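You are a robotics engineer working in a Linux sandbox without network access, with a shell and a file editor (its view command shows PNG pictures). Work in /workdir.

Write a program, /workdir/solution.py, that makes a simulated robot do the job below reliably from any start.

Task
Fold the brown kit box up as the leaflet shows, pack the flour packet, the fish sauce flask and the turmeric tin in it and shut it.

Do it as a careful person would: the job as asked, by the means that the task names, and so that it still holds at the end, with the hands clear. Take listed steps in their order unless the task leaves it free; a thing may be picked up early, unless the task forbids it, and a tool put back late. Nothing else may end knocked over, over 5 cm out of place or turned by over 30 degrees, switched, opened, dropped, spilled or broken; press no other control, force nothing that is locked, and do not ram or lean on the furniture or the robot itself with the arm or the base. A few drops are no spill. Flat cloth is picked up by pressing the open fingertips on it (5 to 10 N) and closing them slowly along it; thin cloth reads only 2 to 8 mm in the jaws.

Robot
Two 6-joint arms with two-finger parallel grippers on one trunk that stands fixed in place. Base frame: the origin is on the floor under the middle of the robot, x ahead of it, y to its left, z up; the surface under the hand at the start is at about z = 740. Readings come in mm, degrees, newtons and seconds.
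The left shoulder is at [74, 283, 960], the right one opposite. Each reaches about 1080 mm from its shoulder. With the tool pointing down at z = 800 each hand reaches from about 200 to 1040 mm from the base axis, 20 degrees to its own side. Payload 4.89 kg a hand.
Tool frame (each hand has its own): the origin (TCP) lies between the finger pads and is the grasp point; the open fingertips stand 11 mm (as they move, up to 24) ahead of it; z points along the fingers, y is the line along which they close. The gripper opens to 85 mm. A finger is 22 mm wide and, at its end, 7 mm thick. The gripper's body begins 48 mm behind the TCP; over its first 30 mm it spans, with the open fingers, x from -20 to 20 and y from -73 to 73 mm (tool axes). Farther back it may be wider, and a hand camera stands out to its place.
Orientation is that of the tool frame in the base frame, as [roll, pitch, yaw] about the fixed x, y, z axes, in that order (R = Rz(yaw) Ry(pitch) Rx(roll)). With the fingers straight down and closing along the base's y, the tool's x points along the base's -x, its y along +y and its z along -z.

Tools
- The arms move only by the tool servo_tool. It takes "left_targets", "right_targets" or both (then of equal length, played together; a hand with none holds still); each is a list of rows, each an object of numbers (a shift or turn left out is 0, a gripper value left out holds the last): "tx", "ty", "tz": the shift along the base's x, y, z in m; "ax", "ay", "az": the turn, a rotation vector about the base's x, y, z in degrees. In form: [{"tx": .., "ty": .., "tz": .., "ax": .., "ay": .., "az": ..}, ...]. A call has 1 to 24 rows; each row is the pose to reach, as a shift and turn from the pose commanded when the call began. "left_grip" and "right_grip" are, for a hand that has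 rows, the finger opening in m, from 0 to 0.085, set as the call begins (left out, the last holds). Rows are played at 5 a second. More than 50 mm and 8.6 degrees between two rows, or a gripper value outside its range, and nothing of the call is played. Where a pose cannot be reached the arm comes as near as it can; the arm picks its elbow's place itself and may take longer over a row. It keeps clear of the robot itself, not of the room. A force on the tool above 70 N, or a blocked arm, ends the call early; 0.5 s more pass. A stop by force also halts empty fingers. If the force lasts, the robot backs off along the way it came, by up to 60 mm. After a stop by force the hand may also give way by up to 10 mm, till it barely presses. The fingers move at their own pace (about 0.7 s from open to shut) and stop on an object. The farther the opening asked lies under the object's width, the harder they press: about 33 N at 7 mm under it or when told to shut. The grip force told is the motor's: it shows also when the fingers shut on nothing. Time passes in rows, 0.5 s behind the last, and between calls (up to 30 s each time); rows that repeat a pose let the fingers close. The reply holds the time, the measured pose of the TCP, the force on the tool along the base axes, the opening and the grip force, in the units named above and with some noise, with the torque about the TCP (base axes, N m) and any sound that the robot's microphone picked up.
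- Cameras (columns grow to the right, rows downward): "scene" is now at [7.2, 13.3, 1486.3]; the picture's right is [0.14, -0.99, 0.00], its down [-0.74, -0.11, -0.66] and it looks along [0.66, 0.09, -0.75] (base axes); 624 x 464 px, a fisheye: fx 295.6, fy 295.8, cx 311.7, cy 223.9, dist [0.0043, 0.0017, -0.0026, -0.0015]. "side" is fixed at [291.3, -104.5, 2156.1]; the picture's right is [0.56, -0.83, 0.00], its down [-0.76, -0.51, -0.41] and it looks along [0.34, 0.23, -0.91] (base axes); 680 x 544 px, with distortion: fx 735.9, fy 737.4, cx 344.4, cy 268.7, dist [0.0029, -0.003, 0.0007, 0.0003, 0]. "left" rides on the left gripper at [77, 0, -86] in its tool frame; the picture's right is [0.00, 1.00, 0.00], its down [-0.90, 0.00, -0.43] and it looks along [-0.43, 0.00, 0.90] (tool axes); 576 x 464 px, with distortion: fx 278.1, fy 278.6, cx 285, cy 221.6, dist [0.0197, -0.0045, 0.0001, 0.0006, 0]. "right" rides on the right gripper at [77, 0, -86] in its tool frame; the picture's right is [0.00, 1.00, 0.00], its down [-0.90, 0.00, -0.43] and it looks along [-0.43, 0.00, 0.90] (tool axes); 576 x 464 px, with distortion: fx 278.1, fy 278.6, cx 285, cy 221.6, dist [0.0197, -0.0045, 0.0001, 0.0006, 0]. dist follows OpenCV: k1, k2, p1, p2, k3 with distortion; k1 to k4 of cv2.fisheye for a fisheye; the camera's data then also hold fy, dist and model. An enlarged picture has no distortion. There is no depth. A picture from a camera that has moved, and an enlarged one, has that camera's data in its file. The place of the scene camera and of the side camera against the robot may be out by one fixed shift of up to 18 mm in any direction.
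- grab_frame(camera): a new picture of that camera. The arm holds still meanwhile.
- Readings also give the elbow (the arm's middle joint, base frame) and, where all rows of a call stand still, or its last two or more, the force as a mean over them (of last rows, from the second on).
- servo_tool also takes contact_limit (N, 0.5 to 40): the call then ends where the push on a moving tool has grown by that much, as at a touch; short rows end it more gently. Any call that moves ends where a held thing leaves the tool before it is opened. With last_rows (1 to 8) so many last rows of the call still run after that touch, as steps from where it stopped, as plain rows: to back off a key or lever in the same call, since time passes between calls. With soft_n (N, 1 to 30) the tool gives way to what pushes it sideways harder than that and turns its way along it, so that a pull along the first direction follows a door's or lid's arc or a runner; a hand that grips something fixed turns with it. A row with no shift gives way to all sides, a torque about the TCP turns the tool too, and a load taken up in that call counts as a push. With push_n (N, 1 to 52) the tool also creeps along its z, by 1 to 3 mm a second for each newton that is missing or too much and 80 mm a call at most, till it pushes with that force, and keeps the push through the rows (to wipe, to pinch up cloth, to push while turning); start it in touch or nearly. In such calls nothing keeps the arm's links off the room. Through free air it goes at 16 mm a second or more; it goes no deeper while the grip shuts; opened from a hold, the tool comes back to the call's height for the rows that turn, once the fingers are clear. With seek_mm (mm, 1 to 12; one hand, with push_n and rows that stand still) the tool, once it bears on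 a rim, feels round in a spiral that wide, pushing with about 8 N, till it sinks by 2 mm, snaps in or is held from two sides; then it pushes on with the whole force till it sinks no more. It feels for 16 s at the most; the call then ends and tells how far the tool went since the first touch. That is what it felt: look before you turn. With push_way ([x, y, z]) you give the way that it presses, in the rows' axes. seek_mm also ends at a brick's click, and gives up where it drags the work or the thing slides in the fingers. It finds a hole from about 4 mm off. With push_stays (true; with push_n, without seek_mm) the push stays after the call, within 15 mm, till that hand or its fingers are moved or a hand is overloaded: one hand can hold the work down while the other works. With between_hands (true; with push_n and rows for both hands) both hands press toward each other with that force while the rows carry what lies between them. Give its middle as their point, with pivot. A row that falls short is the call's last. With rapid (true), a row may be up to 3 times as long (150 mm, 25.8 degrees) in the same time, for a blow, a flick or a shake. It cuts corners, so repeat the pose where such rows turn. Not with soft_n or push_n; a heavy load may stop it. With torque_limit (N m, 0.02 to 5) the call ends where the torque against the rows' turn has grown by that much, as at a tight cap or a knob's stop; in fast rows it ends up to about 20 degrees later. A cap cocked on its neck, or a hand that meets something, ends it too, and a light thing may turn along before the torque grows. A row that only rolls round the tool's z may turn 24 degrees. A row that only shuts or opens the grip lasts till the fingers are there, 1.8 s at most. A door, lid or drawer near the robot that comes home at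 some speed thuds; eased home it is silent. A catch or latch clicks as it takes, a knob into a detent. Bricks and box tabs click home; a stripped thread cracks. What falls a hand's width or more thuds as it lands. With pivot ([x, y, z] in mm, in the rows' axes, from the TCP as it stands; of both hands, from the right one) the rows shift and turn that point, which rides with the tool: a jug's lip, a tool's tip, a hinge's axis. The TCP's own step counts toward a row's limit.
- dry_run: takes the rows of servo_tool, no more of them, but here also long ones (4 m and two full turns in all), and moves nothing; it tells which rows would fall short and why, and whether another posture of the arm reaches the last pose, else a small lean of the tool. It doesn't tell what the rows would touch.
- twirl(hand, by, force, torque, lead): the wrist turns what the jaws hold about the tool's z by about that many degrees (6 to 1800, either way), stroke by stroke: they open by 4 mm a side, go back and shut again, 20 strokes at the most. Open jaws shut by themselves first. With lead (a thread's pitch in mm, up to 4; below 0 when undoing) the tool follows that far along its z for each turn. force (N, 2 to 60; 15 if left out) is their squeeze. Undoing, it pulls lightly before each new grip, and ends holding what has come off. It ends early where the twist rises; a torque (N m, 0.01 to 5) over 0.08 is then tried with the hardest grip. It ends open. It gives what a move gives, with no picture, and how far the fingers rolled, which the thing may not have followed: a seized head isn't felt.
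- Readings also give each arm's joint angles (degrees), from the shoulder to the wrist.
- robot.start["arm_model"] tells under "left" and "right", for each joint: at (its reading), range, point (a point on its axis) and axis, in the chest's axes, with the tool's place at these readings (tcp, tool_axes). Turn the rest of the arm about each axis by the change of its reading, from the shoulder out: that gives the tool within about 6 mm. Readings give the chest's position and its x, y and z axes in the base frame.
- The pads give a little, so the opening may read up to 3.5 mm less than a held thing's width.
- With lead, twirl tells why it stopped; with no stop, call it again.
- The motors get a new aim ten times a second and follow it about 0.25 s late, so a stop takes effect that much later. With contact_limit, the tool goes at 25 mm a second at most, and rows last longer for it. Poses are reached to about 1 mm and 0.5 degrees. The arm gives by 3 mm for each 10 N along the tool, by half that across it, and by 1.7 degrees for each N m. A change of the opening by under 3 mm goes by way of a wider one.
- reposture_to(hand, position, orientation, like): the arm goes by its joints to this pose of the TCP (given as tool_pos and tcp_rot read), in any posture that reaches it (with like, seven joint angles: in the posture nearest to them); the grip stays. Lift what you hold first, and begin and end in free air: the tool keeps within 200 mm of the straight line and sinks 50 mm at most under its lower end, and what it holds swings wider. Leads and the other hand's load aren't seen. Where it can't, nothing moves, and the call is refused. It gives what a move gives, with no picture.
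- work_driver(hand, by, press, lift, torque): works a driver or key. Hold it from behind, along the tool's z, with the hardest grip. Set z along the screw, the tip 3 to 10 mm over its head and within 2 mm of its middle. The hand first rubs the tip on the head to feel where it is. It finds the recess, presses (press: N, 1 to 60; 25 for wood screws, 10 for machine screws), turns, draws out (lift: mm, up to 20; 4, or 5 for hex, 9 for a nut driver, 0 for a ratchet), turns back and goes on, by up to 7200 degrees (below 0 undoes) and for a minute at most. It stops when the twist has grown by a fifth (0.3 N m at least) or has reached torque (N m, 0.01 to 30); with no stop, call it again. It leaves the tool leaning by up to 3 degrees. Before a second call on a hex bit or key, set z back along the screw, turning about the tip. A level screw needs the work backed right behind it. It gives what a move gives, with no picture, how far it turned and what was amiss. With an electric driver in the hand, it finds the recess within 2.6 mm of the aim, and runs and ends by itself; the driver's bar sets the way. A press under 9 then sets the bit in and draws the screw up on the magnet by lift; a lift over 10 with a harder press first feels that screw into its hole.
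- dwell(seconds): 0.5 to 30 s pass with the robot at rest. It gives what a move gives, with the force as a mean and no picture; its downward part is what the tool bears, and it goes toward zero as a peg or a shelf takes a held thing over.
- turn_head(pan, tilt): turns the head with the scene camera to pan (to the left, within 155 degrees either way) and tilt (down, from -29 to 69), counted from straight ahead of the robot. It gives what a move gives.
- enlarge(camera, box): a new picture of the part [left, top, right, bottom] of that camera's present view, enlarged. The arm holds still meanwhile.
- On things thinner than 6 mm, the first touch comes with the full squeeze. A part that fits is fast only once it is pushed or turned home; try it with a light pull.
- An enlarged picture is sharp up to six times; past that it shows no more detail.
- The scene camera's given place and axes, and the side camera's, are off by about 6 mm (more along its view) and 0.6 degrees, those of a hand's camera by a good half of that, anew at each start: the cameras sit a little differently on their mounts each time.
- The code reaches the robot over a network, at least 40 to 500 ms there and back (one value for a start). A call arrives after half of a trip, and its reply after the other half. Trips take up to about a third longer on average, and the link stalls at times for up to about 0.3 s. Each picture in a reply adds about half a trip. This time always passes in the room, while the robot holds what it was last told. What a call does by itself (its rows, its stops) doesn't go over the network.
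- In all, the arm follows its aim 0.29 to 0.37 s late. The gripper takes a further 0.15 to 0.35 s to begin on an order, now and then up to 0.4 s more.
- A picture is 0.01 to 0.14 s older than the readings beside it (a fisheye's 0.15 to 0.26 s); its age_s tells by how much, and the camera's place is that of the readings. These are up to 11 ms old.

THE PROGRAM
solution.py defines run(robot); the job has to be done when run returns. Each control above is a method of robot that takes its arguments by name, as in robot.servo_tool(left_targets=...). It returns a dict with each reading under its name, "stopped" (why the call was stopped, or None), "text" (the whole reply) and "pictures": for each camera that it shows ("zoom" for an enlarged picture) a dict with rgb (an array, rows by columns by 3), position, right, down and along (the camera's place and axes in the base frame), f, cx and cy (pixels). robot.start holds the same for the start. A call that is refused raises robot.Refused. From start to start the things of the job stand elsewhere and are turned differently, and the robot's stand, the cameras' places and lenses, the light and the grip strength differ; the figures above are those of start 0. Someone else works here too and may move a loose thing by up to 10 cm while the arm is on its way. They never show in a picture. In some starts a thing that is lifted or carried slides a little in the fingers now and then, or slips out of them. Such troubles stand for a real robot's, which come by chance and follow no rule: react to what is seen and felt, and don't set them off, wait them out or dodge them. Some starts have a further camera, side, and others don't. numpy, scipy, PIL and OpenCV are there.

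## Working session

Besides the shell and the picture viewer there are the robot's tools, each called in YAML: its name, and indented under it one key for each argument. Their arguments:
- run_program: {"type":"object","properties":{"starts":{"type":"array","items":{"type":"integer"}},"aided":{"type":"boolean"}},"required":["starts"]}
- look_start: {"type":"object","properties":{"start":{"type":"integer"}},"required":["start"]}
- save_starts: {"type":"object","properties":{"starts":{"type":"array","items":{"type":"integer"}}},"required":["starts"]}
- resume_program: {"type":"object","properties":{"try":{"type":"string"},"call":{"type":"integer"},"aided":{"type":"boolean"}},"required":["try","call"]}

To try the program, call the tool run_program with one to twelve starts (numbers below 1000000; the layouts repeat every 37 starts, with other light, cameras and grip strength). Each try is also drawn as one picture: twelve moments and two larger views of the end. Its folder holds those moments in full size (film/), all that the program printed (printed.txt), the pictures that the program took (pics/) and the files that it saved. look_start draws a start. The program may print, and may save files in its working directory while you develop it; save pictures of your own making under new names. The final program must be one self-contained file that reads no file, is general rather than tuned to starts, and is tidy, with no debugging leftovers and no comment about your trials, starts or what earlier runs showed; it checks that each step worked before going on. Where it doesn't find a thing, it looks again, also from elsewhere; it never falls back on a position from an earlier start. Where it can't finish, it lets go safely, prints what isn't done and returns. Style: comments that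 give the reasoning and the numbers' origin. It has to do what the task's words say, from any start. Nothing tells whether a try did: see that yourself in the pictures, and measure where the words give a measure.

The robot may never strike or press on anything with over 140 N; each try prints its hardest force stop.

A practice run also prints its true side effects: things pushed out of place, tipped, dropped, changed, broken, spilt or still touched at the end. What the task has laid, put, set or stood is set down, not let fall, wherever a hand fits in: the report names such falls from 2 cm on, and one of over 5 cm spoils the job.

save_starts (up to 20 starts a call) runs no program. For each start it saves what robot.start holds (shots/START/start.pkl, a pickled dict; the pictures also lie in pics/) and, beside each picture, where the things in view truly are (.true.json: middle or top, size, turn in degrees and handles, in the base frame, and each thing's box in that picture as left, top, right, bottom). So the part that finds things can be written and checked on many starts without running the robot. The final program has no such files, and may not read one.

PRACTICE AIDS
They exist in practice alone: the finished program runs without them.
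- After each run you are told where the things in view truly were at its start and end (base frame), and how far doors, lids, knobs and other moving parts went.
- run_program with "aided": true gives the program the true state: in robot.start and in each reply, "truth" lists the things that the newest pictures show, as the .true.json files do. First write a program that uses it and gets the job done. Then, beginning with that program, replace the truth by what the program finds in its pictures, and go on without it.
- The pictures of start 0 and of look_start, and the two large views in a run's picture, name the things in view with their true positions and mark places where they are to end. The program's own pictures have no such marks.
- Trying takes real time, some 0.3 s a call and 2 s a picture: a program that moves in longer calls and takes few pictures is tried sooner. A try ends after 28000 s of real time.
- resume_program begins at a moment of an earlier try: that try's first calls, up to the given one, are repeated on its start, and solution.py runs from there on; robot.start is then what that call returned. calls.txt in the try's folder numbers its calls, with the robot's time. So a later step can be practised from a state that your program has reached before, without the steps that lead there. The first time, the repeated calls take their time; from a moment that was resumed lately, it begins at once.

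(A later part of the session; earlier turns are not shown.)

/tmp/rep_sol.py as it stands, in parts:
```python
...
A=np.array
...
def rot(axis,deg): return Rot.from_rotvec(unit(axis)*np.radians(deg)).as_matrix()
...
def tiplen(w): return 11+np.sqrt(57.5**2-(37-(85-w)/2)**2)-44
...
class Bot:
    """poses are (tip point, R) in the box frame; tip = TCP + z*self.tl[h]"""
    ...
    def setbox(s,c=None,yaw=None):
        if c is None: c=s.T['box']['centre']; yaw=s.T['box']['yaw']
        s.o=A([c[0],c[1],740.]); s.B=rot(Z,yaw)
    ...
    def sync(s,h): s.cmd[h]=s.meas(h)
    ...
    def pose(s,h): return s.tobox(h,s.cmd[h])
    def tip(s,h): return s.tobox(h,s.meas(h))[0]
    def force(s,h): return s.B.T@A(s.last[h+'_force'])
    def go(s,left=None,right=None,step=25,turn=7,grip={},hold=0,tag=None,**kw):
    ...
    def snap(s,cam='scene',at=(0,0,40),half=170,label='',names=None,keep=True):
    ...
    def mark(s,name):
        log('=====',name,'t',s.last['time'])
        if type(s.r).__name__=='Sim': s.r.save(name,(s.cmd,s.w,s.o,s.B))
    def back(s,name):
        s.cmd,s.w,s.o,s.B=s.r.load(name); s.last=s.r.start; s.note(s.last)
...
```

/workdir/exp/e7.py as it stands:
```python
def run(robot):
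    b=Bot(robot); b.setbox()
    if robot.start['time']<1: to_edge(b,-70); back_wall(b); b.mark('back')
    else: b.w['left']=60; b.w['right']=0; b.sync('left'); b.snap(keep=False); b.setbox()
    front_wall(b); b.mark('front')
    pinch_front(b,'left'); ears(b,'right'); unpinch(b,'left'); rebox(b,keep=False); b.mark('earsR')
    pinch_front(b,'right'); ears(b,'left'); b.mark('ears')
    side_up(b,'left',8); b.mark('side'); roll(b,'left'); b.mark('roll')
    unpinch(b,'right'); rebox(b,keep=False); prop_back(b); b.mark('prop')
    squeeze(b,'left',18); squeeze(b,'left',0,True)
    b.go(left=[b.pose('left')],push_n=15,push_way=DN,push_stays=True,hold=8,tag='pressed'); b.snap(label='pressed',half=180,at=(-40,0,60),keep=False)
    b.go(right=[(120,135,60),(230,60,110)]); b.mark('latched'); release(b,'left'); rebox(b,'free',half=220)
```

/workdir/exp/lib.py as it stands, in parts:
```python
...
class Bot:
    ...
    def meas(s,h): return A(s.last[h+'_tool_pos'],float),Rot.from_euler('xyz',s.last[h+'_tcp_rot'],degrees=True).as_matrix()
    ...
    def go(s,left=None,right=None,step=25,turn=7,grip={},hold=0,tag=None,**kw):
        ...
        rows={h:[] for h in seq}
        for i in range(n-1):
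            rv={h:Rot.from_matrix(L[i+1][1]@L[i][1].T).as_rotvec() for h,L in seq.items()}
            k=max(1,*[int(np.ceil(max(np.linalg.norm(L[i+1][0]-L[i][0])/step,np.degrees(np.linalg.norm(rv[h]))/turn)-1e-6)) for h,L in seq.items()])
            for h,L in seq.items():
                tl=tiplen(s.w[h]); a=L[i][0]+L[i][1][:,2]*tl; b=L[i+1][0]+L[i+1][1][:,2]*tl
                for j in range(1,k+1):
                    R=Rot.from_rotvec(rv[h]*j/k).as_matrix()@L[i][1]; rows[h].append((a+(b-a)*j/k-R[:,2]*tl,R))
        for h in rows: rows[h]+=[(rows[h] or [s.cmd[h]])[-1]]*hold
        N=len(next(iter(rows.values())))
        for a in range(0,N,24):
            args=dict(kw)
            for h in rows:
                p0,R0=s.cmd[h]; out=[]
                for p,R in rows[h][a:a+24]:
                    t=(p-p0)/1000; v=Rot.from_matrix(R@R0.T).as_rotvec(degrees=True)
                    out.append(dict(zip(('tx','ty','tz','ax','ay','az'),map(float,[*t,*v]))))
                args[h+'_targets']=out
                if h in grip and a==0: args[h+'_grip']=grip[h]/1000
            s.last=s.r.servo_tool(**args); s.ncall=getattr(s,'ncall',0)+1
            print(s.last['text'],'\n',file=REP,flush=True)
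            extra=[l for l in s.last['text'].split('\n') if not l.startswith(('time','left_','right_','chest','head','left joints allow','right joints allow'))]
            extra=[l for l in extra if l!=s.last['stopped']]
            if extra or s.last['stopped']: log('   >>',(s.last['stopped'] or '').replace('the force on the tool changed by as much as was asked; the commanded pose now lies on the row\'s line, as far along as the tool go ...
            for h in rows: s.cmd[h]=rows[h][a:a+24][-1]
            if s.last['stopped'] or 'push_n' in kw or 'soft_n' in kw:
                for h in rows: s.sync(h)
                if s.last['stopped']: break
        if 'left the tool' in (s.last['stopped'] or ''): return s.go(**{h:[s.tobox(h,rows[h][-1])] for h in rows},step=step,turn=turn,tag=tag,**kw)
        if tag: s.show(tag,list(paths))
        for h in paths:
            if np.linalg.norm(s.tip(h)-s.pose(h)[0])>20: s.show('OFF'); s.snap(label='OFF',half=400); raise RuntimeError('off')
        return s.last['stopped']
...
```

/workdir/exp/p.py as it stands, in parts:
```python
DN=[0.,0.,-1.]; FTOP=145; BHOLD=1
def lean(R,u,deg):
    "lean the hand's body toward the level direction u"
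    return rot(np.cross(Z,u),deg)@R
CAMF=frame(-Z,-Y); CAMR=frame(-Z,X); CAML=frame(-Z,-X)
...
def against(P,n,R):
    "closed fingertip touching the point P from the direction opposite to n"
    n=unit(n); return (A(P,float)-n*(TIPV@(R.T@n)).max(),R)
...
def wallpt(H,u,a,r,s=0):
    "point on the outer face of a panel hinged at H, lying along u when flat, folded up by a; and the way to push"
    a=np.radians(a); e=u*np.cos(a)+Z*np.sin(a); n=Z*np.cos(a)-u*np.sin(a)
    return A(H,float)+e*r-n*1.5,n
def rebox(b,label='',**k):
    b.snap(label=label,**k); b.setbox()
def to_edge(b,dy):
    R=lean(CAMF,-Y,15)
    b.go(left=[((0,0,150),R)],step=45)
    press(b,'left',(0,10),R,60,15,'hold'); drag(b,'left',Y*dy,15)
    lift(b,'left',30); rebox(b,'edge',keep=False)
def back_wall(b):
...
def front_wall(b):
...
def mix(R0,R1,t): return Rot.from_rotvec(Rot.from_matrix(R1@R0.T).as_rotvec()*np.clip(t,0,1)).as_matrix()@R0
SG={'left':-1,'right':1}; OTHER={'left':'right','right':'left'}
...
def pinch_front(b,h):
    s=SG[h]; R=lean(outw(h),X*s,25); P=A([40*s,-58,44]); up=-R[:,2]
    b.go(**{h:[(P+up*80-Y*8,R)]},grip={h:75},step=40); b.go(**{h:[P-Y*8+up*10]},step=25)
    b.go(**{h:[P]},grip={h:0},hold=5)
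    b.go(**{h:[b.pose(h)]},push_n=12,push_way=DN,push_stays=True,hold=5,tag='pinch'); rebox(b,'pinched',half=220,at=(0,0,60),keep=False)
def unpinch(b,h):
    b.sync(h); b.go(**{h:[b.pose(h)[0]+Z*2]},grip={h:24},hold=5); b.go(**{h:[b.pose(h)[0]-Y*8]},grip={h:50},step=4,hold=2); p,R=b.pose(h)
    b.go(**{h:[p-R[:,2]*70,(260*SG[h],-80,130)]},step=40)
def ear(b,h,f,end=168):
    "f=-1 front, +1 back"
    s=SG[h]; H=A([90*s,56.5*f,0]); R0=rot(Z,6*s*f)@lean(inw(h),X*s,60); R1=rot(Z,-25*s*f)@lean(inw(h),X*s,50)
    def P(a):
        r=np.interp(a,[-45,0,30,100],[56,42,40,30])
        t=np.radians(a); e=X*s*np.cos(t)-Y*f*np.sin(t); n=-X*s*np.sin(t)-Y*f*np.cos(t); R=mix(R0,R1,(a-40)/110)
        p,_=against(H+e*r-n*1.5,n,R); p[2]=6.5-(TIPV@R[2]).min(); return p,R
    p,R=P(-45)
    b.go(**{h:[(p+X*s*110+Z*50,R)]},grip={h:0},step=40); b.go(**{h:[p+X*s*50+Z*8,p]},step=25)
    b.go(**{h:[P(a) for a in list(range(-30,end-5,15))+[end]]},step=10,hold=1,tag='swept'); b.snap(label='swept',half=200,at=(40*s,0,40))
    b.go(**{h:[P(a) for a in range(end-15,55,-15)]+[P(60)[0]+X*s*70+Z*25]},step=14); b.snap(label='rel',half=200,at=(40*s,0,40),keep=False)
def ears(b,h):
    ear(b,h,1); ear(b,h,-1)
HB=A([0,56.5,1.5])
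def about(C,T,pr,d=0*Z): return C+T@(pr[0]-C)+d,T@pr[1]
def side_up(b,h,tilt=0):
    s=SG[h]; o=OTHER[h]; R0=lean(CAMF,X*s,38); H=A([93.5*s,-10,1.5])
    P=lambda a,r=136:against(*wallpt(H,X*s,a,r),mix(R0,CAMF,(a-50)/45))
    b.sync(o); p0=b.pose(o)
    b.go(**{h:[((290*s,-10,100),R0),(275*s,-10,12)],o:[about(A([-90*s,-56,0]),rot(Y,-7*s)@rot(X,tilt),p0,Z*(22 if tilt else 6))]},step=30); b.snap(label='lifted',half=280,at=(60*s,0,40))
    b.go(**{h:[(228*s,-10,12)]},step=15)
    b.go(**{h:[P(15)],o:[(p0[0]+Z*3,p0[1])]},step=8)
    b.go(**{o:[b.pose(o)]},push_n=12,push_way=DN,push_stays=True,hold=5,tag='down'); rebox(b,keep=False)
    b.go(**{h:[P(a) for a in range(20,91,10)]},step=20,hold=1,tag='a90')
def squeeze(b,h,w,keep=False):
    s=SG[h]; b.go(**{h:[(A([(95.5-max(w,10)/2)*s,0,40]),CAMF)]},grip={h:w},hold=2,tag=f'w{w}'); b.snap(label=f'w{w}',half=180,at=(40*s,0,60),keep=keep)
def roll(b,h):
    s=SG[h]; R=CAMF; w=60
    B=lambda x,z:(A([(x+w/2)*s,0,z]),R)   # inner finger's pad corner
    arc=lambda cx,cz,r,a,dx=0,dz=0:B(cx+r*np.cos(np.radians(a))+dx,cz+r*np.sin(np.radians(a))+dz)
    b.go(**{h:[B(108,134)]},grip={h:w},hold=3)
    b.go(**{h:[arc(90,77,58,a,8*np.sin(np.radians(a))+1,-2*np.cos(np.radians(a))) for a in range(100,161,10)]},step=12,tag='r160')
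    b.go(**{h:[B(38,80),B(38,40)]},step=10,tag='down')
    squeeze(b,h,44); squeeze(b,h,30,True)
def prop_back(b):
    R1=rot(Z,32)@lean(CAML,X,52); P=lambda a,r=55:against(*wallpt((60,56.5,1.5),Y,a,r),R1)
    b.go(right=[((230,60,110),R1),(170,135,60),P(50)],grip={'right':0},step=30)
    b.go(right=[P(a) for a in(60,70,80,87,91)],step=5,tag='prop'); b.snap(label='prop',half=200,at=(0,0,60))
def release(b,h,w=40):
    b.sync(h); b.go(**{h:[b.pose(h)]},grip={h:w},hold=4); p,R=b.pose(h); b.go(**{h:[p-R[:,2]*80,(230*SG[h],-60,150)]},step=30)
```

```bash
cd /workdir; python3 - <<'E'
s=open('exp/p.py').read()
a=s.index('def prop_back'); e=s.index('def release')
s=s[:a]+'''def pinch_ear(b,h):
    s=SG[h]; P,R=about(HB,rot(X,-20),(A([91*s,24,38]),lean(CAMF,-Y,22))); up=-R[:,2]
    b.go(**{h:[(P+up*70,R)]},grip={h:44},step=40); b.go(**{h:[P+up*3]},step=25)
    b.go(**{h:[P]},grip={h:0},hold=5,tag='ear'); b.snap(label='ear pinched',half=220,at=(0,0,60))
    b.go(**{h:[b.pose(h)]},push_n=8,push_way=DN,push_stays=True,hold=5,tag='down')
    for i in range(8):
        b.go(**{h:[about(HB,rot(X,5),b.pose(h))]},push_n=8,push_way=DN,push_stays=True,hold=2,tag='upright')
        M=b.B.T@A(b.last[h+'_moment'])+np.cross(b.tip(h)-b.pose(h)[1][:,2]*tiplen(0)-HB,b.force(h))/1000
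        ang=b.snap(label=f'M {M.round(2)}',keep=False)
        if M[0]<-.45: break
'''+s[e:]
open('exp/p.py','w').write(s)
s=open('exp/e7.py').read()
s=s.replace("prop_back(b); b.mark('prop')","b.mark('unp'); pinch_ear(b,'right'); b.mark('prop')").replace("b.go(right=[(120,135,60),(230,60,110)]); b.mark('latched')","release(b,'right',24); b.mark('latched')")
open('exp/e7.py','w').write(s)
E
cat > exp/r.py <<'E'
def run(robot):
    b=Bot(robot); b.back('roll')
    unpinch(b,'right'); rebox(b,keep=False); b.mark('unp'); pinch_ear(b,'right'); b.mark('prop')
    squeeze(b,'left',18); squeeze(b,'left',0,True)
    b.go(left=[b.pose('left')],push_n=15,push_way=DN,push_stays=True,hold=8,tag='pressed'); b.snap(label='pressed',half=180,at=(-40,0,60),keep=False)
    release(b,'right',24); b.mark('latched'); release(b,'left'); rebox(b,'free',half=220)
E
time ./rep exp/p.py exp/r.py | cut -c1-260
```

```text
replica 83 calls 195 s; real 15 peak 50
  snap 0  {'bwall': 78.3, 'fwall': 83.5, 'lbear': 89.1, 'lfear': 89.8, 'liwall': 95.2, 'lowall': 89.0, 'lwtop': 56.3, 'lid': -3.3, 'rbear': 82.0, 'rfear': 89.8} box ([626.7, 70.2, 741.7], -85.2, 0.1)
===== unp t 170.5
ear t 176.9 r tip[90.7 38.4 45.6] err[-0.3  0.  -1.4] F[-0.6 -0.5 -0.3] w2.7
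  snap 0 ear pinched {'bwall': 78.8, 'fwall': 83.5, 'lbear': 89.0, 'lfear': 89.6, 'liwall': 93.9, 'lowall': 88.9, 'lwtop': 57.9, 'lid': -3.3, 'rbear': 89.8, 'rfear': 89.8} box ([626.8, 69.7, 741.6], -85.3, 0.1)
down t 178.7 r tip[90.7 38.4 45.1] err[0. 0. 0.] F[-0.6 -1.5  7.4] w2.7
upright t 179.9 r tip[90.8 34.6 42.8] err[0. 0. 0.] F[-0.4 -1.5  7.7] w2.7
  snap 1 M [-0.02 -0.74 -0.13] {'bwall': 84.6, 'fwall': 83.5, 'lbear': 89.2, 'lfear': 89.1, 'liwall': 89.2, 'lowall': 88.6, 'lwtop': 63.0, 'lid': -3.8, 'rbear': 90.0, 'rfear': 89.8} box ([627.2, 69.5, 741.6], -85.2, 0.1)
upright t 181.1 r tip[90.8 31.1 40.4] err[0. 0. 0.] F[-0.2 -1.5  7.4] w2.7
  snap 1 M [-0.05 -0.7  -0.12] {'bwall': 89.9, 'fwall': 83.5, 'lbear': 89.3, 'lfear': 89.1, 'liwall': 88.7, 'lowall': 88.6, 'lwtop': 63.5, 'lid': -4.2, 'rbear': 90.0, 'rfear': 89.8} box ([627.5, 69.5, 741.6], -85.2, 0.1)
   >>  ['  ~ Lbbox/lid:0']
upright t 182.3 r tip[91.  28.2 39.2] err[0. 0. 0.] F[1.9 3.2 8.1] w2.5
  snap 1 M [-0.55 -0.63  0.31] {'bwall': 91.1, 'fwall': 83.6, 'lbear': 89.3, 'lfear': 89.2, 'liwall': 88.7, 'lowall': 88.7, 'lwtop': 63.3, 'lid': -6.0, 'rbear': 89.3, 'rfear': 89.8} box ([626.2, 69.8, 741.6], -85.9, 0.1)
===== prop t 182.3
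   >>  ['  ~ Lbbox/lid:1']
w18 t 183.5 l tip[-86.3  -0.   38.8] err[ 0.2 -0.  -1.2] F[ 0.9 -0.3 -0.2] w18.5
  snap 1 w18 {'bwall': 91.1, 'fwall': 83.5, 'lbear': 89.4, 'lfear': 89.3, 'liwall': 100.2, 'lowall': 89.5, 'lwtop': 66.2, 'lid': -5.9, 'rbear': 89.2, 'rfear': 89.8} box ([626.0, 70.1, 741.6], -85.9, 0.1)
   >>  ['  ~ Lbbox/lid:1 Lpad/left_outer_wall:35 Lpad/left_inner_wall:31']
w0 t 184.7 l tip[-90.4  -0.3  38.8] err[ 0.1 -0.3 -1.2] F[ 3.1 -2.4  1.7] w7.9
  snap 1 w0 {'bwall': 91.0, 'fwall': 83.5, 'lbear': 89.6, 'lfear': 89.7, 'liwall': 116.5, 'lowall': 90.3, 'lwtop': 63.3, 'lid': -5.6, 'rbear': 89.3, 'rfear': 89.8} box ([625.9, 70.0, 741.5], -85.8, 0.1)
   >>  ['  ~ Lbbox/lid:1 Lpad/left_outer_wall:42 Lpad/left_inner_wall:42']
pressed t 187.1 l tip[-90.3  -0.1  38.1] err[0. 0. 0.] F[-2.6 -5.3 17.4] w7.8
  snap 2 pressed {'bwall': 90.9, 'fwall': 83.5, 'lbear': 89.6, 'lfear': 89.6, 'liwall': 117.8, 'llwing': -0.8, 'lowall': 90.2, 'lwtop': 62.0, 'lid': -5.8, 'rbear': 89.5, 'rfear': 89.8} box ([626.2, 69.9, 741.4], -85.7, 0.1)
   >>  ['  ~ Lpad/left_outer_wall:48 Lpad/left_inner_wall:38 Lbbox/lid:1 Lpad/left_front_ear:34']
   >>  ['  ~ Lpad/left_outer_wall:48 Lpad/left_inner_wall:43 Lback/left_inner_wall:3']
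===== latched t 191.1
   >>  ['  ~ Lspring/left_outer_wall:5']
   >>  ['  ~ Lspring/left_outer_wall:1 Lfoll/left_outer_wall:0 Lfoll/left_front_ear:121 Lbase/left_wall_top:1 Lbase/front_wall:1 Lspring/left_front_ear:148']
  snap 2 free {'bwall': 72.9, 'fwall': 80.3, 'lbear': 90.1, 'lfear': 89.6, 'liwall': 124.4, 'lowall': 68.9, 'lwtop': 57.7, 'lid': -3.2, 'rbear': 81.9, 'rfear': 89.7} box ([490.4, 185.0, 887.5], -84.1, 89.4)
real	0m16.088s
user	0m15.637s
sys	0m0.161s
```

```bash
cd /workdir; cat > exp/e7.py <<'E'
def run(robot):
    b=Bot(robot); b.setbox()
    if robot.start['time']<1: to_edge(b,-70); back_wall(b); b.mark('back')
    else: b.w['left']=60; b.w['right']=0; b.sync('left'); b.snap(keep=False); b.setbox()
    front_wall(b); b.mark('front')
    pinch_front(b,'left'); ears(b,'right'); unpinch(b,'left'); rebox(b,keep=False); b.mark('earsR')
    pinch_front(b,'right'); ears(b,'left'); b.mark('ears')
    side_up(b,'left',8); b.mark('side'); roll(b,'left'); b.mark('roll')
    unpinch(b,'right'); rebox(b,keep=False); b.mark('unp'); pinch_ear(b,'right'); b.mark('prop')
    squeeze(b,'left',20); squeeze(b,'left',14); squeeze(b,'left',10,True); squeeze(b,'left',5)
    b.go(left=[b.pose('left')],push_n=15,push_way=DN,push_stays=True,hold=8,tag='pressed'); b.snap(label='pressed',half=180,at=(-40,0,60))
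E
sed -i "s/b.snap(label='swept',half=200,at=(40\*s,0,40))/b.snap(label='swept',half=200,at=(40*s,0,40),keep=False)/" exp/p.py
./mk exp/p.py exp/e7.py
```

```text
IK call 14 right [ 6. 81.  1. 64. 36. 69.] 13
IK call 14 right [ 6. 79.  1. 60. 38. 65.] 13
IK call 14 right [ 7. 79. -1. 56. 39. 62.] 11
IK call 14 right [ 7. 76.  2. 55. 41. 59.] 9
mock ok 86 calls 196 s
```

resume_program:
  try: "016_start0"
  call: 26
  aided: true

```text
start 0: the program ran to its end; ended at 250 s after 94 calls; force stops 0; side effects: kit right back ear is still touched; kit left side is still touched; kit left inner is still touched; picture: runs/018_start0/film.png
truly, at the start (base frame, mm): brown kit box middle [691.0, 68.0, 741.0], turned -90.0 degrees; flour packet middle [664.0, 453.0, 748.0], turned -146.0 degrees; brown kit box inside top [695.0, 68.0, 743.0], turned -90.0 degrees; fish sauce flask middle [724.0, -288.0, 748.0], turned -164.0 degrees; turmeric tin middle [838.0, -215.0, 748.0], turned -55.0 degrees; brown kit box left inner wall middle [692.0, 277.0, 741.0], turned to 0.0 degrees (shut 90.0, open 0.0); brown kit box right front ear middle [599.0, -47.0, 741.0], turned to -0.0 degrees (shut 90.0, open 0.0); brown kit box left wall top middle [692.0, 238.0, 741.0], turned to 0.0 degrees (shut 90.0, open 0.0); brown kit box right inner wall middle [690.0, -141.0, 741.0], turned to 0.0 degrees (shut 90.0, open 0.0); brown kit box left front ear middle [600.0, 184.0, 741.0], turned to -0.0 degrees (shut 90.0, open 0.0); brown kit box right wall top middle [691.0, -102.0, 741.0], turned to 0.0 degrees (shut 90.0, open 0.0); brown kit box left outer wall middle [691.0, 198.0, 741.0], turned to -0.0 degrees (shut 90.0, open 0.0); brown kit box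 right outer wall middle [691.0, -62.0, 741.0], turned to -0.0 degrees (shut 90.0, open 0.0); brown kit box front wall middle [598.0, 69.0, 741.0], turned to -0.0 degrees (shut 90.0, open 0.0); brown kit box left back ear middle [783.0, 183.0, 741.0], turned to 0.0 degrees (shut 90.0, open 0.0); brown kit box right back ear middle [782.0, -47.0, 741.0], turned to 0.0 degrees (shut 90.0, open 0.0)
truly, at the end (base frame, mm): brown kit box middle [625.0, 69.0, 741.0], turned -90.0 degrees; flour packet middle [664.0, 453.0, 748.0], turned -146.0 degrees; brown kit box inside top [629.0, 69.0, 743.0], turned -90.0 degrees; fish sauce flask middle [724.0, -288.0, 748.0], turned -164.0 degrees; turmeric tin middle [838.0, -215.0, 748.0], turned -55.0 degrees; brown kit box left inner wall middle [624.0, 147.0, 785.0], turned to 114.9 degrees (shut 90.0, open 0.0); brown kit box left wall top middle [624.0, 160.0, 817.0], turned to 48.0 degrees (shut 90.0, open 0.0); brown kit box left outer wall middle [624.0, 162.0, 778.0], turned to 89.6 degrees (shut 90.0, open 0.0); brown kit box right back ear middle [674.0, -22.0, 784.0], turned to 87.4 degrees (shut 90.0, open 0.0); brown kit box left front ear middle [589.0, 159.0, 779.0], turned to 89.5 degrees (shut 90.0, open 0.0); brown kit box left back ear middle [673.0, 159.0, 784.0], turned to 89.3 degrees (shut 90.0, open 0.0); brown kit box right front ear middle [591.0, -22.0, 779.0], turned to 87.8 degrees (shut 90.0, open 0.0); brown kit box right outer wall middle [626.0, -61.0, 742.0], turned to 0.0 degrees (shut 90.0, open 0.0); brown kit box right lid wing middle [736.0, -39.0, 857.0], turned to 1.1 degrees (shut 90.0, open 0.0); brown kit box front wall middle [565.0, 68.0, 778.0], turned to 84.2 degrees (shut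 90.0, open 0.0); brown kit box back wall middle [697.0, 69.0, 775.0], turned to 65.1 degrees (shut 90.0, open 0.0)
truly, parts that move: brown kit box left inner wall turns from 90 (shut) to 0 (open) degrees: 0 at the start, -0.2 to 115.7 on the way, 114.9 at the end; brown kit box right front ear turns from 90 (shut) to 0 (open) degrees: -0 at the start, -7.2 to 168.7 on the way, 87.8 at the end; brown kit box left wall top turns from 90 (shut) to 0 (open) degrees: 0 at the start, 0 to 59.5 on the way, 48 at the end; brown kit box right inner wall turns from 90 (shut) to 0 (open) degrees: 0 at the start, 0 to 0.6 on the way, 0.6 at the end; brown kit box left front ear turns from 90 (shut) to 0 (open) degrees: -0 at the start, -7.2 to 163.5 on the way, 89.5 at the end; brown kit box right wall top turns from 90 (shut) to 0 (open) degrees: 0 at the start, -0.1 to 0.8 on the way, 0.8 at the end; brown kit box left outer wall turns from 90 (shut) to 0 (open) degrees: -0 at the start, -0 to 90.3 on the way, 89.6 at the end; brown kit box right outer wall turns from 90 (shut) to 0 (open) degrees: -0 at the start, -0 to 4.8 on the way, 0 at the end
```

```bash
cd /workdir; ./last | cut -c1-250
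```

```text
/workdir/runs/018_start0
  snap 0  {'bwall': 73.8, 'fwall': 1.2, 'rlwing': 1.5} box ([622.0, 69.0, 741.0], -89.0, 0)
   >> stopped in row 1 (left hand): the held thing left the tool; the commanded pose is now the measured one 
  snap 0  {'bwall': 73.6, 'fwall': 1.2, 'rlwing': 1.5} box ([622.0, 69.0, 741.0], -89.0, 0)
   >> stopped in row 5 (left hand): touch 
hold t 75.8 l tip[-13.7  23.9   2.6] err[0. 0. 0.] F[ -1.4 -11.2  34.5] w62.9
a120 t 81.4 r tip[ 48.9 -37.   55.8] err[-1.1 -1.5  1.8] F[-0.8 -2.7 -0.4] w0.0
top t 83.2 r tip[ 49.5 -15.5  41.3] err[-0.5 -2.4  4.1] F[-0.9 -4.3  5. ] w0.0
  snap 0 top {'bwall': 69.3, 'fwall': 138.5, 'lfear': -7.2, 'rfear': -7.2, 'rlwing': 1.4} box ([626.0, 68.0, 741.0], -88.0, 0)
   >> stopped in row 4 (left hand): the held thing left the tool; the commanded pose is now the measured one 
  snap 1 rel {'bwall': 69.3, 'fwall': 82.3, 'lfear': -1.1, 'rfear': -1.1, 'rlwing': 1.3} box ([625.0, 68.0, 741.0], -88.0, 0)
===== front t 114.5
pinch t 123.6 l tip[-41.3 -57.4  43.2] err[0. 0. 0.] F[ 0.7 -2.6 13.5] w3.3
  snap 1 pinched {'bwall': 68.2, 'fwall': 90.0, 'lfear': -1.1, 'rfear': -1.1} box ([624.0, 69.0, 742.0], -88.0, 0)
swept t 135.3 r tip[62.5 38.3 16.7] err[-0.4 -1.7  1.7] F[ 0.2 -0.1  1.1] w0.0
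  snap 1 swept {'bwall': 69.4, 'fwall': 89.7, 'lfear': -1.1, 'rbear': 149.6, 'rfear': -1.4, 'rlwing': 1.3} box ([625.0, 69.0, 741.0], -88.0, 0)
  snap 1 rel {'bwall': 69.1, 'fwall': 89.6, 'lfear': -1.1, 'rbear': 77.8, 'rfear': -1.4, 'rlwing': 1.3} box ([625.0, 69.0, 742.0], -88.0, 0)
swept t 148.0 r tip[ 62.6 -40.3  16.1] err[-0.2 -0.4  1.1] F[1.4 1.7 1.2] w0.0
  snap 1 swept {'bwall': 68.3, 'fwall': 89.6, 'lfear': -1.0, 'rbear': 94.4, 'rfear': 168.6} box ([625.0, 70.0, 741.0], -88.0, 0)
  snap 1 rel {'bwall': 66.2, 'fwall': 89.7, 'lfear': -1.0, 'rbear': 77.8, 'rfear': 88.2} box ([625.0, 70.0, 742.0], -88.0, 0)
  snap 1  {'fwall': 82.7, 'lfear': -1.0, 'rbear': 77.8, 'rfear': 88.2, 'rlwing': 1.3} box ([625.0, 70.0, 741.0], -88.0, 0)
===== earsR t 157.6
pinch t 169.8 r tip[ 39.2 -59.   44.8] err[0. 0. 0.] F[ 0.7 -1.5 11.4] w3.2
  snap 1 pinched {'bwall': 65.6, 'fwall': 90.2, 'lfear': -1.0, 'rbear': 77.7, 'rfear': 88.1, 'rlwing': 1.3} box ([623.0, 69.0, 741.0], -88.0, 0)
swept t 184.1 l tip[-62.5  39.1  11.2] err[ 0.3 -0.9 -3.7] F[-4.2 -1.8  5.2] w0.0
  snap 1 swept {'bwall': 68.9, 'fwall': 90.2, 'lbear': 150.4, 'lfear': -1.2, 'rbear': 77.7, 'rfear': 88.0} box ([623.0, 67.0, 741.0], -89.0, 0)
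  snap 1 rel {'bwall': 68.3, 'fwall': 89.8, 'lbear': 78.3, 'lfear': -1.4, 'rbear': 77.7, 'rfear': 88.0} box ([623.0, 69.0, 741.0], -88.0, 0)
swept t 196.8 l tip[-62.3 -38.8  11. ] err[ 0.5  1.1 -4. ] F[-2.7  2.6  3.7] w0.0
  snap 1 swept {'bwall': 65.0, 'fwall': 89.9, 'lbear': 88.0, 'lfear': 163.5, 'rbear': 77.3, 'rfear': 87.9} box ([624.0, 63.0, 741.0], -89.0, 0)
  snap 1 rel {'bwall': 64.9, 'fwall': 89.8, 'lbear': 78.3, 'lfear': 85.4, 'rbear': 77.3, 'rfear': 87.9} box ([624.0, 65.0, 741.0], -88.0, 0)
===== ears t 200.3
  snap 1 lifted {'bwall': 65.1, 'fwall': 75.5, 'lfear': 85.4, 'rbear': 77.3, 'rfear': 87.9, 'rowall': 4.7, 'rwtop': 0.8} box ([622.0, 65.0, 762.0], -88.0, 10)
down t 210.0 r tip[ 39.3 -56.3  41.9] err[0. 0. 0.] F[ 1.5 -2.8 11.7] w2.8
  snap 2  {'bwall': 65.1, 'fwall': 90.3, 'lbear': 78.3, 'lfear': 85.4, 'liwall': 7.5, 'lowall': 11.9, 'lwtop': 8.1, 'rbear': 77.3, 'rfear': 87.9, 'rwtop': 0.8} box ([623.0, 65.0, 742.0], -88.0, 0)
a90 t 214.1 l tip[-100.9  -12.1  132.5] err[ 1.  -2.1 -5. ] F[-0.3 -0.6  0.3] w0.0
===== side t 214.1
r160 t 218.2 l tip[-68.3  -1.4  93.6] err[ 0.9 -1.4 -5.1] F[-2.1 -1.   1.4] w60.6
down t 220.2 l tip[-67.5   0.6  34.8] err[ 0.5  0.6 -5.2] F[-0.1 -0.9  1.4] w60.6
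w44 t 221.6 l tip[-73.1  -0.   35.3] err[ 0.4 -0.  -4.7] F[-2.3 -0.6  2.8] w43.2
  snap 2 w44 {'bwall': 63.9, 'fwall': 89.8, 'lbear': 90.4, 'lfear': 89.5, 'liwall': 84.7, 'lowall': 89.0, 'lwtop': 56.4, 'rbear': 77.3, 'rfear': 87.9} box ([624.0, 64.0, 741.0], -88.0, 0)
w30 t 223.1 l tip[-80.1  -1.   34.6] err[ 0.4 -1.  -5.4] F[-0.6 -1.7 -0.5] w30.4
  snap 2 w30 {'bwall': 63.9, 'fwall': 89.8, 'lbear': 89.0, 'lfear': 89.4, 'liwall': 102.4, 'lowall': 88.9, 'lwtop': 51.6, 'rbear': 77.3, 'rfear': 87.9} box ([624.0, 65.0, 742.0], -88.0, 0)
===== roll t 223.1
   >> stopped in row 2 (left hand): the held thing left the tool; the commanded pose is now the measured one 
  snap 3  {'bwall': 64.0, 'fwall': 84.6, 'lbear': 89.0, 'lfear': 89.4, 'liwall': 103.9, 'lowall': 89.0, 'lwtop': 47.9, 'rfear': 87.8} box ([625.0, 65.0, 742.0], -88.0, 0)
===== unp t 229.1
ear t 236.8 r tip[90.8 37.1 45.9] err[-0.2 -1.3 -1. ] F[-2.4 -1.   0.8] w2.9
  snap 3 ear pinched {'bwall': 64.1, 'fwall': 84.4, 'lbear': 89.0, 'lfear': 89.4, 'liwall': 104.7, 'lowall': 89.0, 'lwtop': 47.2, 'rbear': 89.4, 'rfear': 87.8, 'rlwing': 1.1} box ([625.0, 64.0, 741.0], -88.0, 0)
down t 239.0 r tip[90.7 37.1 45.9] err[0. 0. 0.] F[-1.4 -2.3  7.4] w2.9
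upright t 240.4 r tip[91.4 34.8 45.1] err[0. 0. 0.] F[0.5 2.6 6.9] w2.8
  snap 4 M [-0.71 -0.51  0.23] {'bwall': 64.3, 'fwall': 84.4, 'lbear': 89.0, 'lfear': 89.4, 'liwall': 105.1, 'lowall': 89.1, 'lwtop': 46.9, 'rbear': 89.0, 'rfear': 87.8, 'rlwing': 1.1} box ([624.0, 65.0, 741.0], -89.0, 0)
===== prop t 240.4
w20 t 242.6 l tip[-84.   -1.1  35.1] err[ 1.5 -1.1 -4.9] F[ 2.1 -1.9 -0.8] w25.0
  snap 4 w20 {'bwall': 64.5, 'fwall': 84.3, 'lbear': 89.2, 'lfear': 89.4, 'liwall': 112.6, 'lowall': 89.4, 'lwtop': 45.1, 'rbear': 88.1, 'rfear': 87.8, 'rlwing': 1.1} box ([625.0, 66.0, 741.0], -90.0, 0)
w14 t 244.1 l tip[-86.7  -1.4  35. ] err[ 1.8 -1.4 -5. ] F[ 4.4 -0.1  0. ] w22.0
  snap 4 w14 {'bwall': 64.6, 'fwall': 84.3, 'lbear': 89.3, 'lfear': 89.5, 'liwall': 115.7, 'lowall': 89.6, 'lwtop': 45.9, 'rbear': 87.9, 'rfear': 87.8, 'rlwing': 1.1} box ([625.0, 67.0, 741.0], -89.0, 0)
w10 t 245.7 l tip[-87.9  -0.9  35. ] err[ 2.6 -0.9 -5. ] F[ 7.7 -0.6 -0.8] w21.6
  snap 4 w10 {'bwall': 64.7, 'fwall': 84.3, 'lbear': 89.3, 'lfear': 89.5, 'liwall': 115.5, 'lowall': 89.6, 'lwtop': 46.5, 'rbear': 87.5, 'rfear': 87.8, 'rlwing': 1.1} box ([625.0, 69.0, 741.0], -89.0, 0)
w5 t 247.3 l tip[-88.1  -0.8  35. ] err[ 2.4 -0.8 -5. ] F[ 6.4 -0.2 -1.2] w21.6
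  snap 5 w5 {'bwall': 64.9, 'fwall': 84.3, 'lbear': 89.3, 'lfear': 89.5, 'liwall': 115.4, 'lowall': 89.6, 'lwtop': 46.8, 'rbear': 87.4, 'rfear': 87.8, 'rlwing': 1.1} box ([625.0, 69.0, 741.0], -90.0, 0)
pressed t 250.0 l tip[-88.4  -0.7  34.9] err[0. 0. 0.] F[ 2.5 -5.2 14.9] w21.1
  snap 5 pressed {'bwall': 65.1, 'fwall': 84.2, 'lbear': 89.3, 'lfear': 89.5, 'liwall': 114.9, 'lowall': 89.6, 'lwtop': 48.0, 'rbear': 87.4, 'rfear': 87.8, 'rlwing': 1.1} box ([625.0, 69.0, 741.0], -90.0, 0)
```

```bash
cd /workdir
python3 - <<'E'
s=open('exp/lib.py').read()
s=s.replace("""            if s.last['stopped'] or 'push_n' in kw or 'soft_n' in kw:""","""            for h in rows:
                if np.linalg.norm(s.force(h))<2 and 1.2<np.linalg.norm(s.meas(h)[0]-s.cmd[h][0])<9 and a+24>=N: s.sync(h)
            if s.last['stopped'] or 'push_n' in kw or 'soft_n' in kw:""")
open('exp/lib.py','w').write(s)
s=open('exp/p.py').read()
s=s.replace("""    P=lambda a,r=136:against(*wallpt(H,X*s,a,r),mix(R0,CAMF,(a-50)/45))
    b.sync(o)""","""    P=lambda a,r=136:chain(h,a,r)
    b.sync(o)""").replace("def side_up(","""def chain(h,a,r=136,y=-10):
    s=SG[h]; return against(*wallpt((93.5*s,y,1.5),X*s,a,r),mix(lean(CAMF,X*s,38),CAMF,(a-50)/45))
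def side_up(""")
open('exp/p.py','w').write(s)
E
grep -n "21[0-9]\.[0-9] s" L/calls.txt
cat > exp/t2.py <<'E'
def run(robot):
    b=Bot(robot)
    if type(robot).__name__=='Sim': b.back('side')
    else: b.setbox([623,65],-88); b.w['left']=b.w['right']=0
    b.go(left=[chain('left',a) for a in range(80,29,-10)],step=25)
    unpinch(b,'right'); rebox(b,keep=False); b.mark('unp'); pinch_ear(b,'right'); rebox(b,keep=False); b.mark('prop')
    b.go(left=[chain('left',a,y=15) for a in range(30,91,10)],step=20,hold=1,tag='a90'); b.snap(label='side',half=200,at=(-40,0,60))
    roll(b,'left')
    squeeze(b,'left',20); squeeze(b,'left',14); squeeze(b,'left',10,True); squeeze(b,'left',5)
    b.go(left=[b.pose('left')],push_n=15,push_way=DN,push_stays=True,hold=8,tag='pressed'); b.snap(label='pressed',half=180,at=(-40,0,60))
E
./rep exp/p.py exp/t2.py | cut -c1-250; ./mk exp/p.py exp/t2.py >/dev/null
```

```text
89:89 210.0 s servo_tool
90:90 210.1 s enlarge
91:91 214.1 s servo_tool
92:92 215.9 s servo_tool
93:93 218.2 s servo_tool
replica 83 calls 196 s; real 15 peak 38
   >>  ['  ~ Lback/left_inner_wall:1']
  snap 0  {'bwall': 76.1, 'fwall': 83.5, 'lbear': 82.7, 'lfear': 89.9, 'liwall': 2.8, 'lowall': 44.0, 'lwtop': 3.2, 'lid': -3.4, 'rbear': 82.0, 'rfear': 89.8} box ([626.7, 70.5, 741.6], -85.2, 0.1)
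===== unp t 165.1
ear t 171.5 r tip[91.  38.4 46.9] err[0. 0. 0.] F[0.2 0.  0.2] w2.7
  snap 0 ear pinched {'bwall': 75.6, 'fwall': 83.5, 'lbear': 82.7, 'lfear': 89.9, 'liwall': 2.8, 'lowall': 44.0, 'lwtop': 3.2, 'lid': -3.4, 'rbear': 89.7, 'rfear': 89.8} box ([626.9, 69.8, 741.7], -85.5, 0.1)
down t 173.3 r tip[91.  38.4 45.1] err[0. 0. 0.] F[ 0.8 -1.3  7.4] w2.7
upright t 174.5 r tip[91.1 34.7 41.2] err[0. 0. 0.] F[ 0.9 -1.3  6.2] w2.7
  snap 1 M [-0.02 -0.5  -0.12] {'bwall': 86.3, 'fwall': 83.5, 'lbear': 82.7, 'lfear': 89.9, 'liwall': 2.8, 'lowall': 44.1, 'lwtop': 3.2, 'lid': -4.3, 'rbear': 89.6, 'rfear': 89.8} box ([632.5, 70.4, 741.6], -85.7, 0.1)
   >>  ['  ~ Rbbox/lid:1']
upright t 175.7 r tip[91.  31.2 38.2] err[0. 0. 0.] F[-0.5 -1.6  7.5] w2.7
  snap 1 M [-0.02 -0.74 -0.13] {'bwall': 91.9, 'fwall': 83.5, 'lbear': 88.3, 'lfear': 89.9, 'liwall': 2.8, 'lowall': 44.0, 'lwtop': 3.2, 'lid': -5.1, 'rbear': 89.4, 'rfear': 89.8} box ([633.1, 70.6, 741.6], -85.8, 0.1)
   >>  ['  ~ Rbbox/lid:1']
upright t 176.9 r tip[91.  28.5 37.3] err[0. 0. 0.] F[0.8 2.9 7.1] w2.7
  snap 1 M [-0.54 -0.59  0.29] {'bwall': 92.2, 'fwall': 83.5, 'lbear': 88.4, 'lfear': 89.9, 'liwall': 2.8, 'lowall': 43.8, 'lwtop': 3.2, 'lid': -3.1, 'rbear': 89.3, 'rfear': 89.8} box ([630.4, 70.5, 741.6], -85.9, 0.1)
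  snap 1  {'bwall': 92.2, 'fwall': 83.5, 'lbear': 88.4, 'lfear': 89.9, 'liwall': 2.8, 'lowall': 43.8, 'lwtop': 3.2, 'lid': -3.1, 'rbear': 89.3, 'rfear': 89.8} box ([630.4, 70.5, 741.6], -85.9, 0.1)
===== prop t 176.9
   >>  ['  ~ Lback/left_inner_wall:1']
a90 t 180.5 l tip[-102.    15.   137.5] err[-0.2 -0.   0. ] F[-1.4  0.4  0.4] w-0.1
  snap 1 side {'bwall': 92.1, 'fwall': 83.5, 'lbear': 89.1, 'lfear': 89.9, 'liwall': 8.6, 'llwing': -3.1, 'lowall': 81.8, 'lwtop': 8.9, 'lid': -4.2, 'rbear': 89.3, 'rfear': 89.8} box ([630.3, 70.4, 741.6], -85.9, 0.1)
   >>  ['  ~ Lback/left_inner_wall:1']
   >>  ['  ~ Lback/left_inner_wall:2 Lbbox/tuck:35']
r160 t 184.3 l tip[-69.3   0.1  98.9] err[-0.1  0.1  0.2] F[-1.6  0.6  1.4] w60.0
   >>  ['ARMS 15 parts 4 4', '  ~ Lbbox/tuck:1']
down t 186.1 l tip[-68.2   0.   40.2] err[-0.2  0.   0.2] F[-2.4  1.   4.3] w60.4
   >>  ['  ~ Lbbox/tuck:0']
w44 t 187.3 l tip[-74.2  -0.2  39.9] err[-0.7 -0.2 -0.1] F[-7.2 -2.4 -0.9] w45.6
  snap 2 w44 {'bwall': 91.1, 'fwall': 83.5, 'lbear': 90.1, 'lfear': 91.0, 'liwall': 113.3, 'llwing': -1.2, 'lowall': 90.5, 'lwtop': 23.3, 'lid': -6.9, 'rbear': 86.7, 'rfear': 89.8, 'tuck': 29.8} box ([634.6, 72.6, 741.8], -89.0, 0.2)
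   >>  ['  ~ Lbbox/tuck:1']
w30 t 188.5 l tip[-81.2  -0.2  39.9] err[-0.7 -0.2 -0.1] F[-6.4 -2.  -0.1] w31.6
  snap 2 w30 {'bwall': 91.1, 'fwall': 83.5, 'lbear': 90.0, 'lfear': 90.8, 'liwall': 125.6, 'llwing': -1.0, 'lowall': 90.5, 'lwtop': 23.1, 'lid': -7.0, 'rbear': 86.6, 'rfear': 89.8, 'tuck': 29.6} box ([634.6, 72.6, 741.7], -88.9, 0.2)
   >>  ['  ~ Lbbox/tuck:1']
w20 t 189.7 l tip[-86.1  -0.2  39.9] err[-0.6 -0.2 -0.1] F[-5.7 -2.1  0.1] w21.9
  snap 3 w20 {'bwall': 91.1, 'fwall': 83.6, 'lbear': 90.0, 'lfear': 89.8, 'liwall': 133.5, 'llwing': -0.9, 'lowall': 90.6, 'lwtop': 26.2, 'lid': -7.1, 'rbear': 86.7, 'rfear': 89.8, 'tuck': 29.5} box ([634.6, 72.7, 741.7], -88.8, 0.1)
   >>  ['  ~ Lbbox/tuck:1']
w14 t 190.9 l tip[-89.   -0.3  39.9] err[-0.5 -0.3 -0.1] F[-4.7 -2.7 -0.7] w16.1
  snap 3 w14 {'bwall': 91.1, 'fwall': 83.7, 'lbear': 90.0, 'lfear': 89.8, 'liwall': 130.9, 'llwing': -1.0, 'lowall': 90.6, 'lwtop': 37.4, 'lid': -7.1, 'rbear': 86.7, 'rfear': 89.8, 'tuck': 29.5} box ([634.6, 72.8, 741.7], -88.7, 0.2)
   >>  ['  ~ Lbbox/tuck:0']
w10 t 192.1 l tip[-91.   -0.3  39.9] err[-0.5 -0.3 -0.1] F[-4.7 -2.7 -2.2] w12.1
  snap 3 w10 {'bwall': 91.1, 'fwall': 83.8, 'lbear': 90.1, 'lfear': 89.9, 'liwall': 129.0, 'llwing': -1.0, 'lowall': 90.7, 'lwtop': 45.7, 'lid': -7.1, 'rbear': 86.7, 'rfear': 89.8, 'tuck': 29.5} box ([634.6, 72.8, 741.8], -88.6, 0.2)
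   >>  ['  ~ Lbbox/tuck:1']
w5 t 193.3 l tip[-91.3  -0.5  39.9] err[-0.8 -0.5 -0.1] F[-10.2  -4.3  -1.3] w8.9
  snap 4 w5 {'bwall': 90.9, 'fwall': 84.1, 'lbear': 90.5, 'lfear': 90.5, 'liwall': 128.8, 'llwing': -0.7, 'lowall': 90.8, 'lwtop': 50.9, 'lid': -6.8, 'rbear': 87.5, 'rfear': 89.8, 'tuck': 29.5} box ([634.8, 71.8, 741.7], -88.4, 0.2)
   >>  ['  ~ Lbbox/tuck:1']
pressed t 195.7 l tip[-91.3  -0.6  38.1] err[0. 0. 0.] F[-11.5  -8.4  15.8] w9.0
  snap 4 pressed {'bwall': 91.0, 'fwall': 84.8, 'lbear': 90.0, 'lfear': 90.0, 'liwall': 126.3, 'llwing': -0.7, 'lowall': 90.6, 'lwtop': 53.2, 'lid': -6.9, 'rbear': 87.5, 'rfear': 89.8, 'tuck': 29.6} box ([635.1, 71.8, 741.5], -88.1, 0.1)
```

```bash
cd /workdir; python3 - <<'E'
s=open('exp/p.py').read()
s=s.replace("mix(lean(CAMF,X*s,38),CAMF,(a-50)/45)","mix(lean(CAMF,X*s,38),RW,(a-50)/45)").replace("def chain(","RW=lean(CAMF,-Y,14)\ndef chain(")
s=s.replace("*s,0,40]),CAMF)]},grip","*s,4,40]),RW)]},grip").replace("s=SG[h]; R=CAMF; w=60","s=SG[h]; R=RW; w=60").replace("(A([(x+w/2)*s,0,z]),R)","(A([(x+w/2)*s,4,z]),R)")
open('exp/p.py','w').write(s)
E
sed -i 's/y=15/y=8/' exp/t2.py
./rep exp/p.py exp/t2.py | cut -c1-250 | sed -n '/===== prop/,$p'; ./mk exp/p.py exp/t2.py >/dev/null
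```

```text
===== prop t 176.9
   >>  ['  ~ Lback/left_inner_wall:2']
a90 t 180.5 l tip[-102.1    8.   137.5] err[-0.2 -0.   0. ] F[-1.5  0.3  0.6] w-0.1
  snap 1 side {'bwall': 92.1, 'fwall': 83.5, 'lbear': 89.1, 'lfear': 89.9, 'liwall': 8.5, 'llwing': -3.1, 'lowall': 81.9, 'lwtop': 8.9, 'lid': -4.2, 'rbear': 88.9, 'rfear': 89.8} box ([631.3, 70.9, 741.7], -86.4, 0.1)
   >>  ['  ~ Lback/left_inner_wall:2']
   >>  ['  ~ Lback/left_inner_wall:3']
r160 t 184.3 l tip[-69.2   4.   98.9] err[0.1 0.  0.2] F[0.8 0.4 2.3] w60.0
   >> force stop ['  ~ Lpad/left_wall_top:78']
down t 185.2 l tip[-69.2   4.5  76.6] err[0. 0. 0.] F[-4.9 10.6 45.8] w61.0
   >> force stop ['  ~ Lpad/left_wall_top:64']
w44 t 185.5 l tip[-70.    4.6  76.9] err[0. 0. 0.] F[-1.8 -1.4 46. ] w44.5
  snap 2 w44 {'bwall': 90.8, 'fwall': 84.9, 'lbear': 89.2, 'lfear': 105.6, 'liwall': 3.9, 'lowall': 86.4, 'lwtop': 92.2, 'lid': -3.2, 'rbear': 88.1, 'rfear': 89.8} box ([629.6, 71.4, 741.4], -87.1, 0.1)
   >> force stop ['  ~ Lpad/left_wall_top:68']
w30 t 185.8 l tip[-73.4   4.9  77.4] err[0. 0. 0.] F[-16.    0.9  36. ] w32.5
  snap 2 w30 {'bwall': 90.9, 'fwall': 85.6, 'lbear': 89.3, 'lfear': 110.3, 'liwall': 4.7, 'lowall': 88.2, 'lwtop': 91.3, 'lid': -3.1, 'rbear': 88.3, 'rfear': 89.8} box ([630.1, 71.3, 741.3], -87.0, 0.1)
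   >> force stop ['  ~ Lpad/left_wall_top:40']
w20 t 186.1 l tip[-76.5   4.9  77.9] err[0. 0. 0.] F[-15.2  -0.4  29. ] w22.4
  snap 3 w20 {'bwall': 91.0, 'fwall': 85.6, 'lbear': 89.3, 'lfear': 110.3, 'liwall': 6.7, 'lowall': 88.2, 'lwtop': 90.1, 'lid': -3.2, 'rbear': 89.3, 'rfear': 89.8} box ([630.4, 69.4, 741.4], -86.9, 0.1)
   >> force stop ['  ~ Lpad/left_wall_top:63']
w14 t 186.4 l tip[-78.7   5.2  77.8] err[0. 0. 0.] F[-2.8  1.4 41. ] w14.5
  snap 3 w14 {'bwall': 90.6, 'fwall': 87.3, 'lbear': 90.0, 'lfear': 117.7, 'liwall': 10.4, 'lowall': 90.6, 'lwtop': 87.7, 'lid': -3.1, 'rbear': 87.7, 'rfear': 89.8} box ([629.2, 71.4, 741.4], -87.7, 0.1)
   >> force stop ['  ~ Lpad/left_wall_top:65']
w10 t 186.8 l tip[-81.6   5.2  77.7] err[0. 0. 0.] F[-6.8  0.8 44.2] w10.9
  snap 3 w10 {'bwall': 86.8, 'fwall': 87.5, 'lbear': 96.7, 'lfear': 118.3, 'liwall': 8.3, 'lowall': 90.9, 'lwtop': 89.0, 'lid': -2.0, 'rbear': 86.3, 'rfear': 89.8} box ([627.0, 72.8, 741.3], -89.0, 0.1)
   >> force stop ['  ~ Lpad/left_wall_top:69 Lpad/left_inner_wall:32']
w5 t 187.2 l tip[-84.1   5.8  77.4] err[0. 0. 0.] F[-4.9  0.6 49.7] w6.3
  snap 4 w5 {'bwall': 87.2, 'fwall': 87.4, 'lbear': 95.4, 'lfear': 117.7, 'liwall': 8.4, 'lowall': 90.8, 'lwtop': 89.2, 'lid': -4.0, 'rbear': 85.8, 'rfear': 89.8} box ([626.5, 72.9, 741.3], -89.7, 0.1)
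   >>  ['  ~ Lpad/left_wall_top:37']
pressed t 189.6 l tip[-84.1   6.1  78.4] err[0. 0. 0.] F[-6.8 -6.4 11.6] w5.8
  snap 4 pressed {'bwall': 88.6, 'fwall': 87.4, 'lbear': 90.1, 'lfear': 92.6, 'liwall': 37.9, 'lowall': 90.6, 'lwtop': 88.9, 'lid': -3.2, 'rbear': 86.0, 'rfear': 89.8} box ([627.5, 73.0, 741.5], -89.3, 0.1)
```

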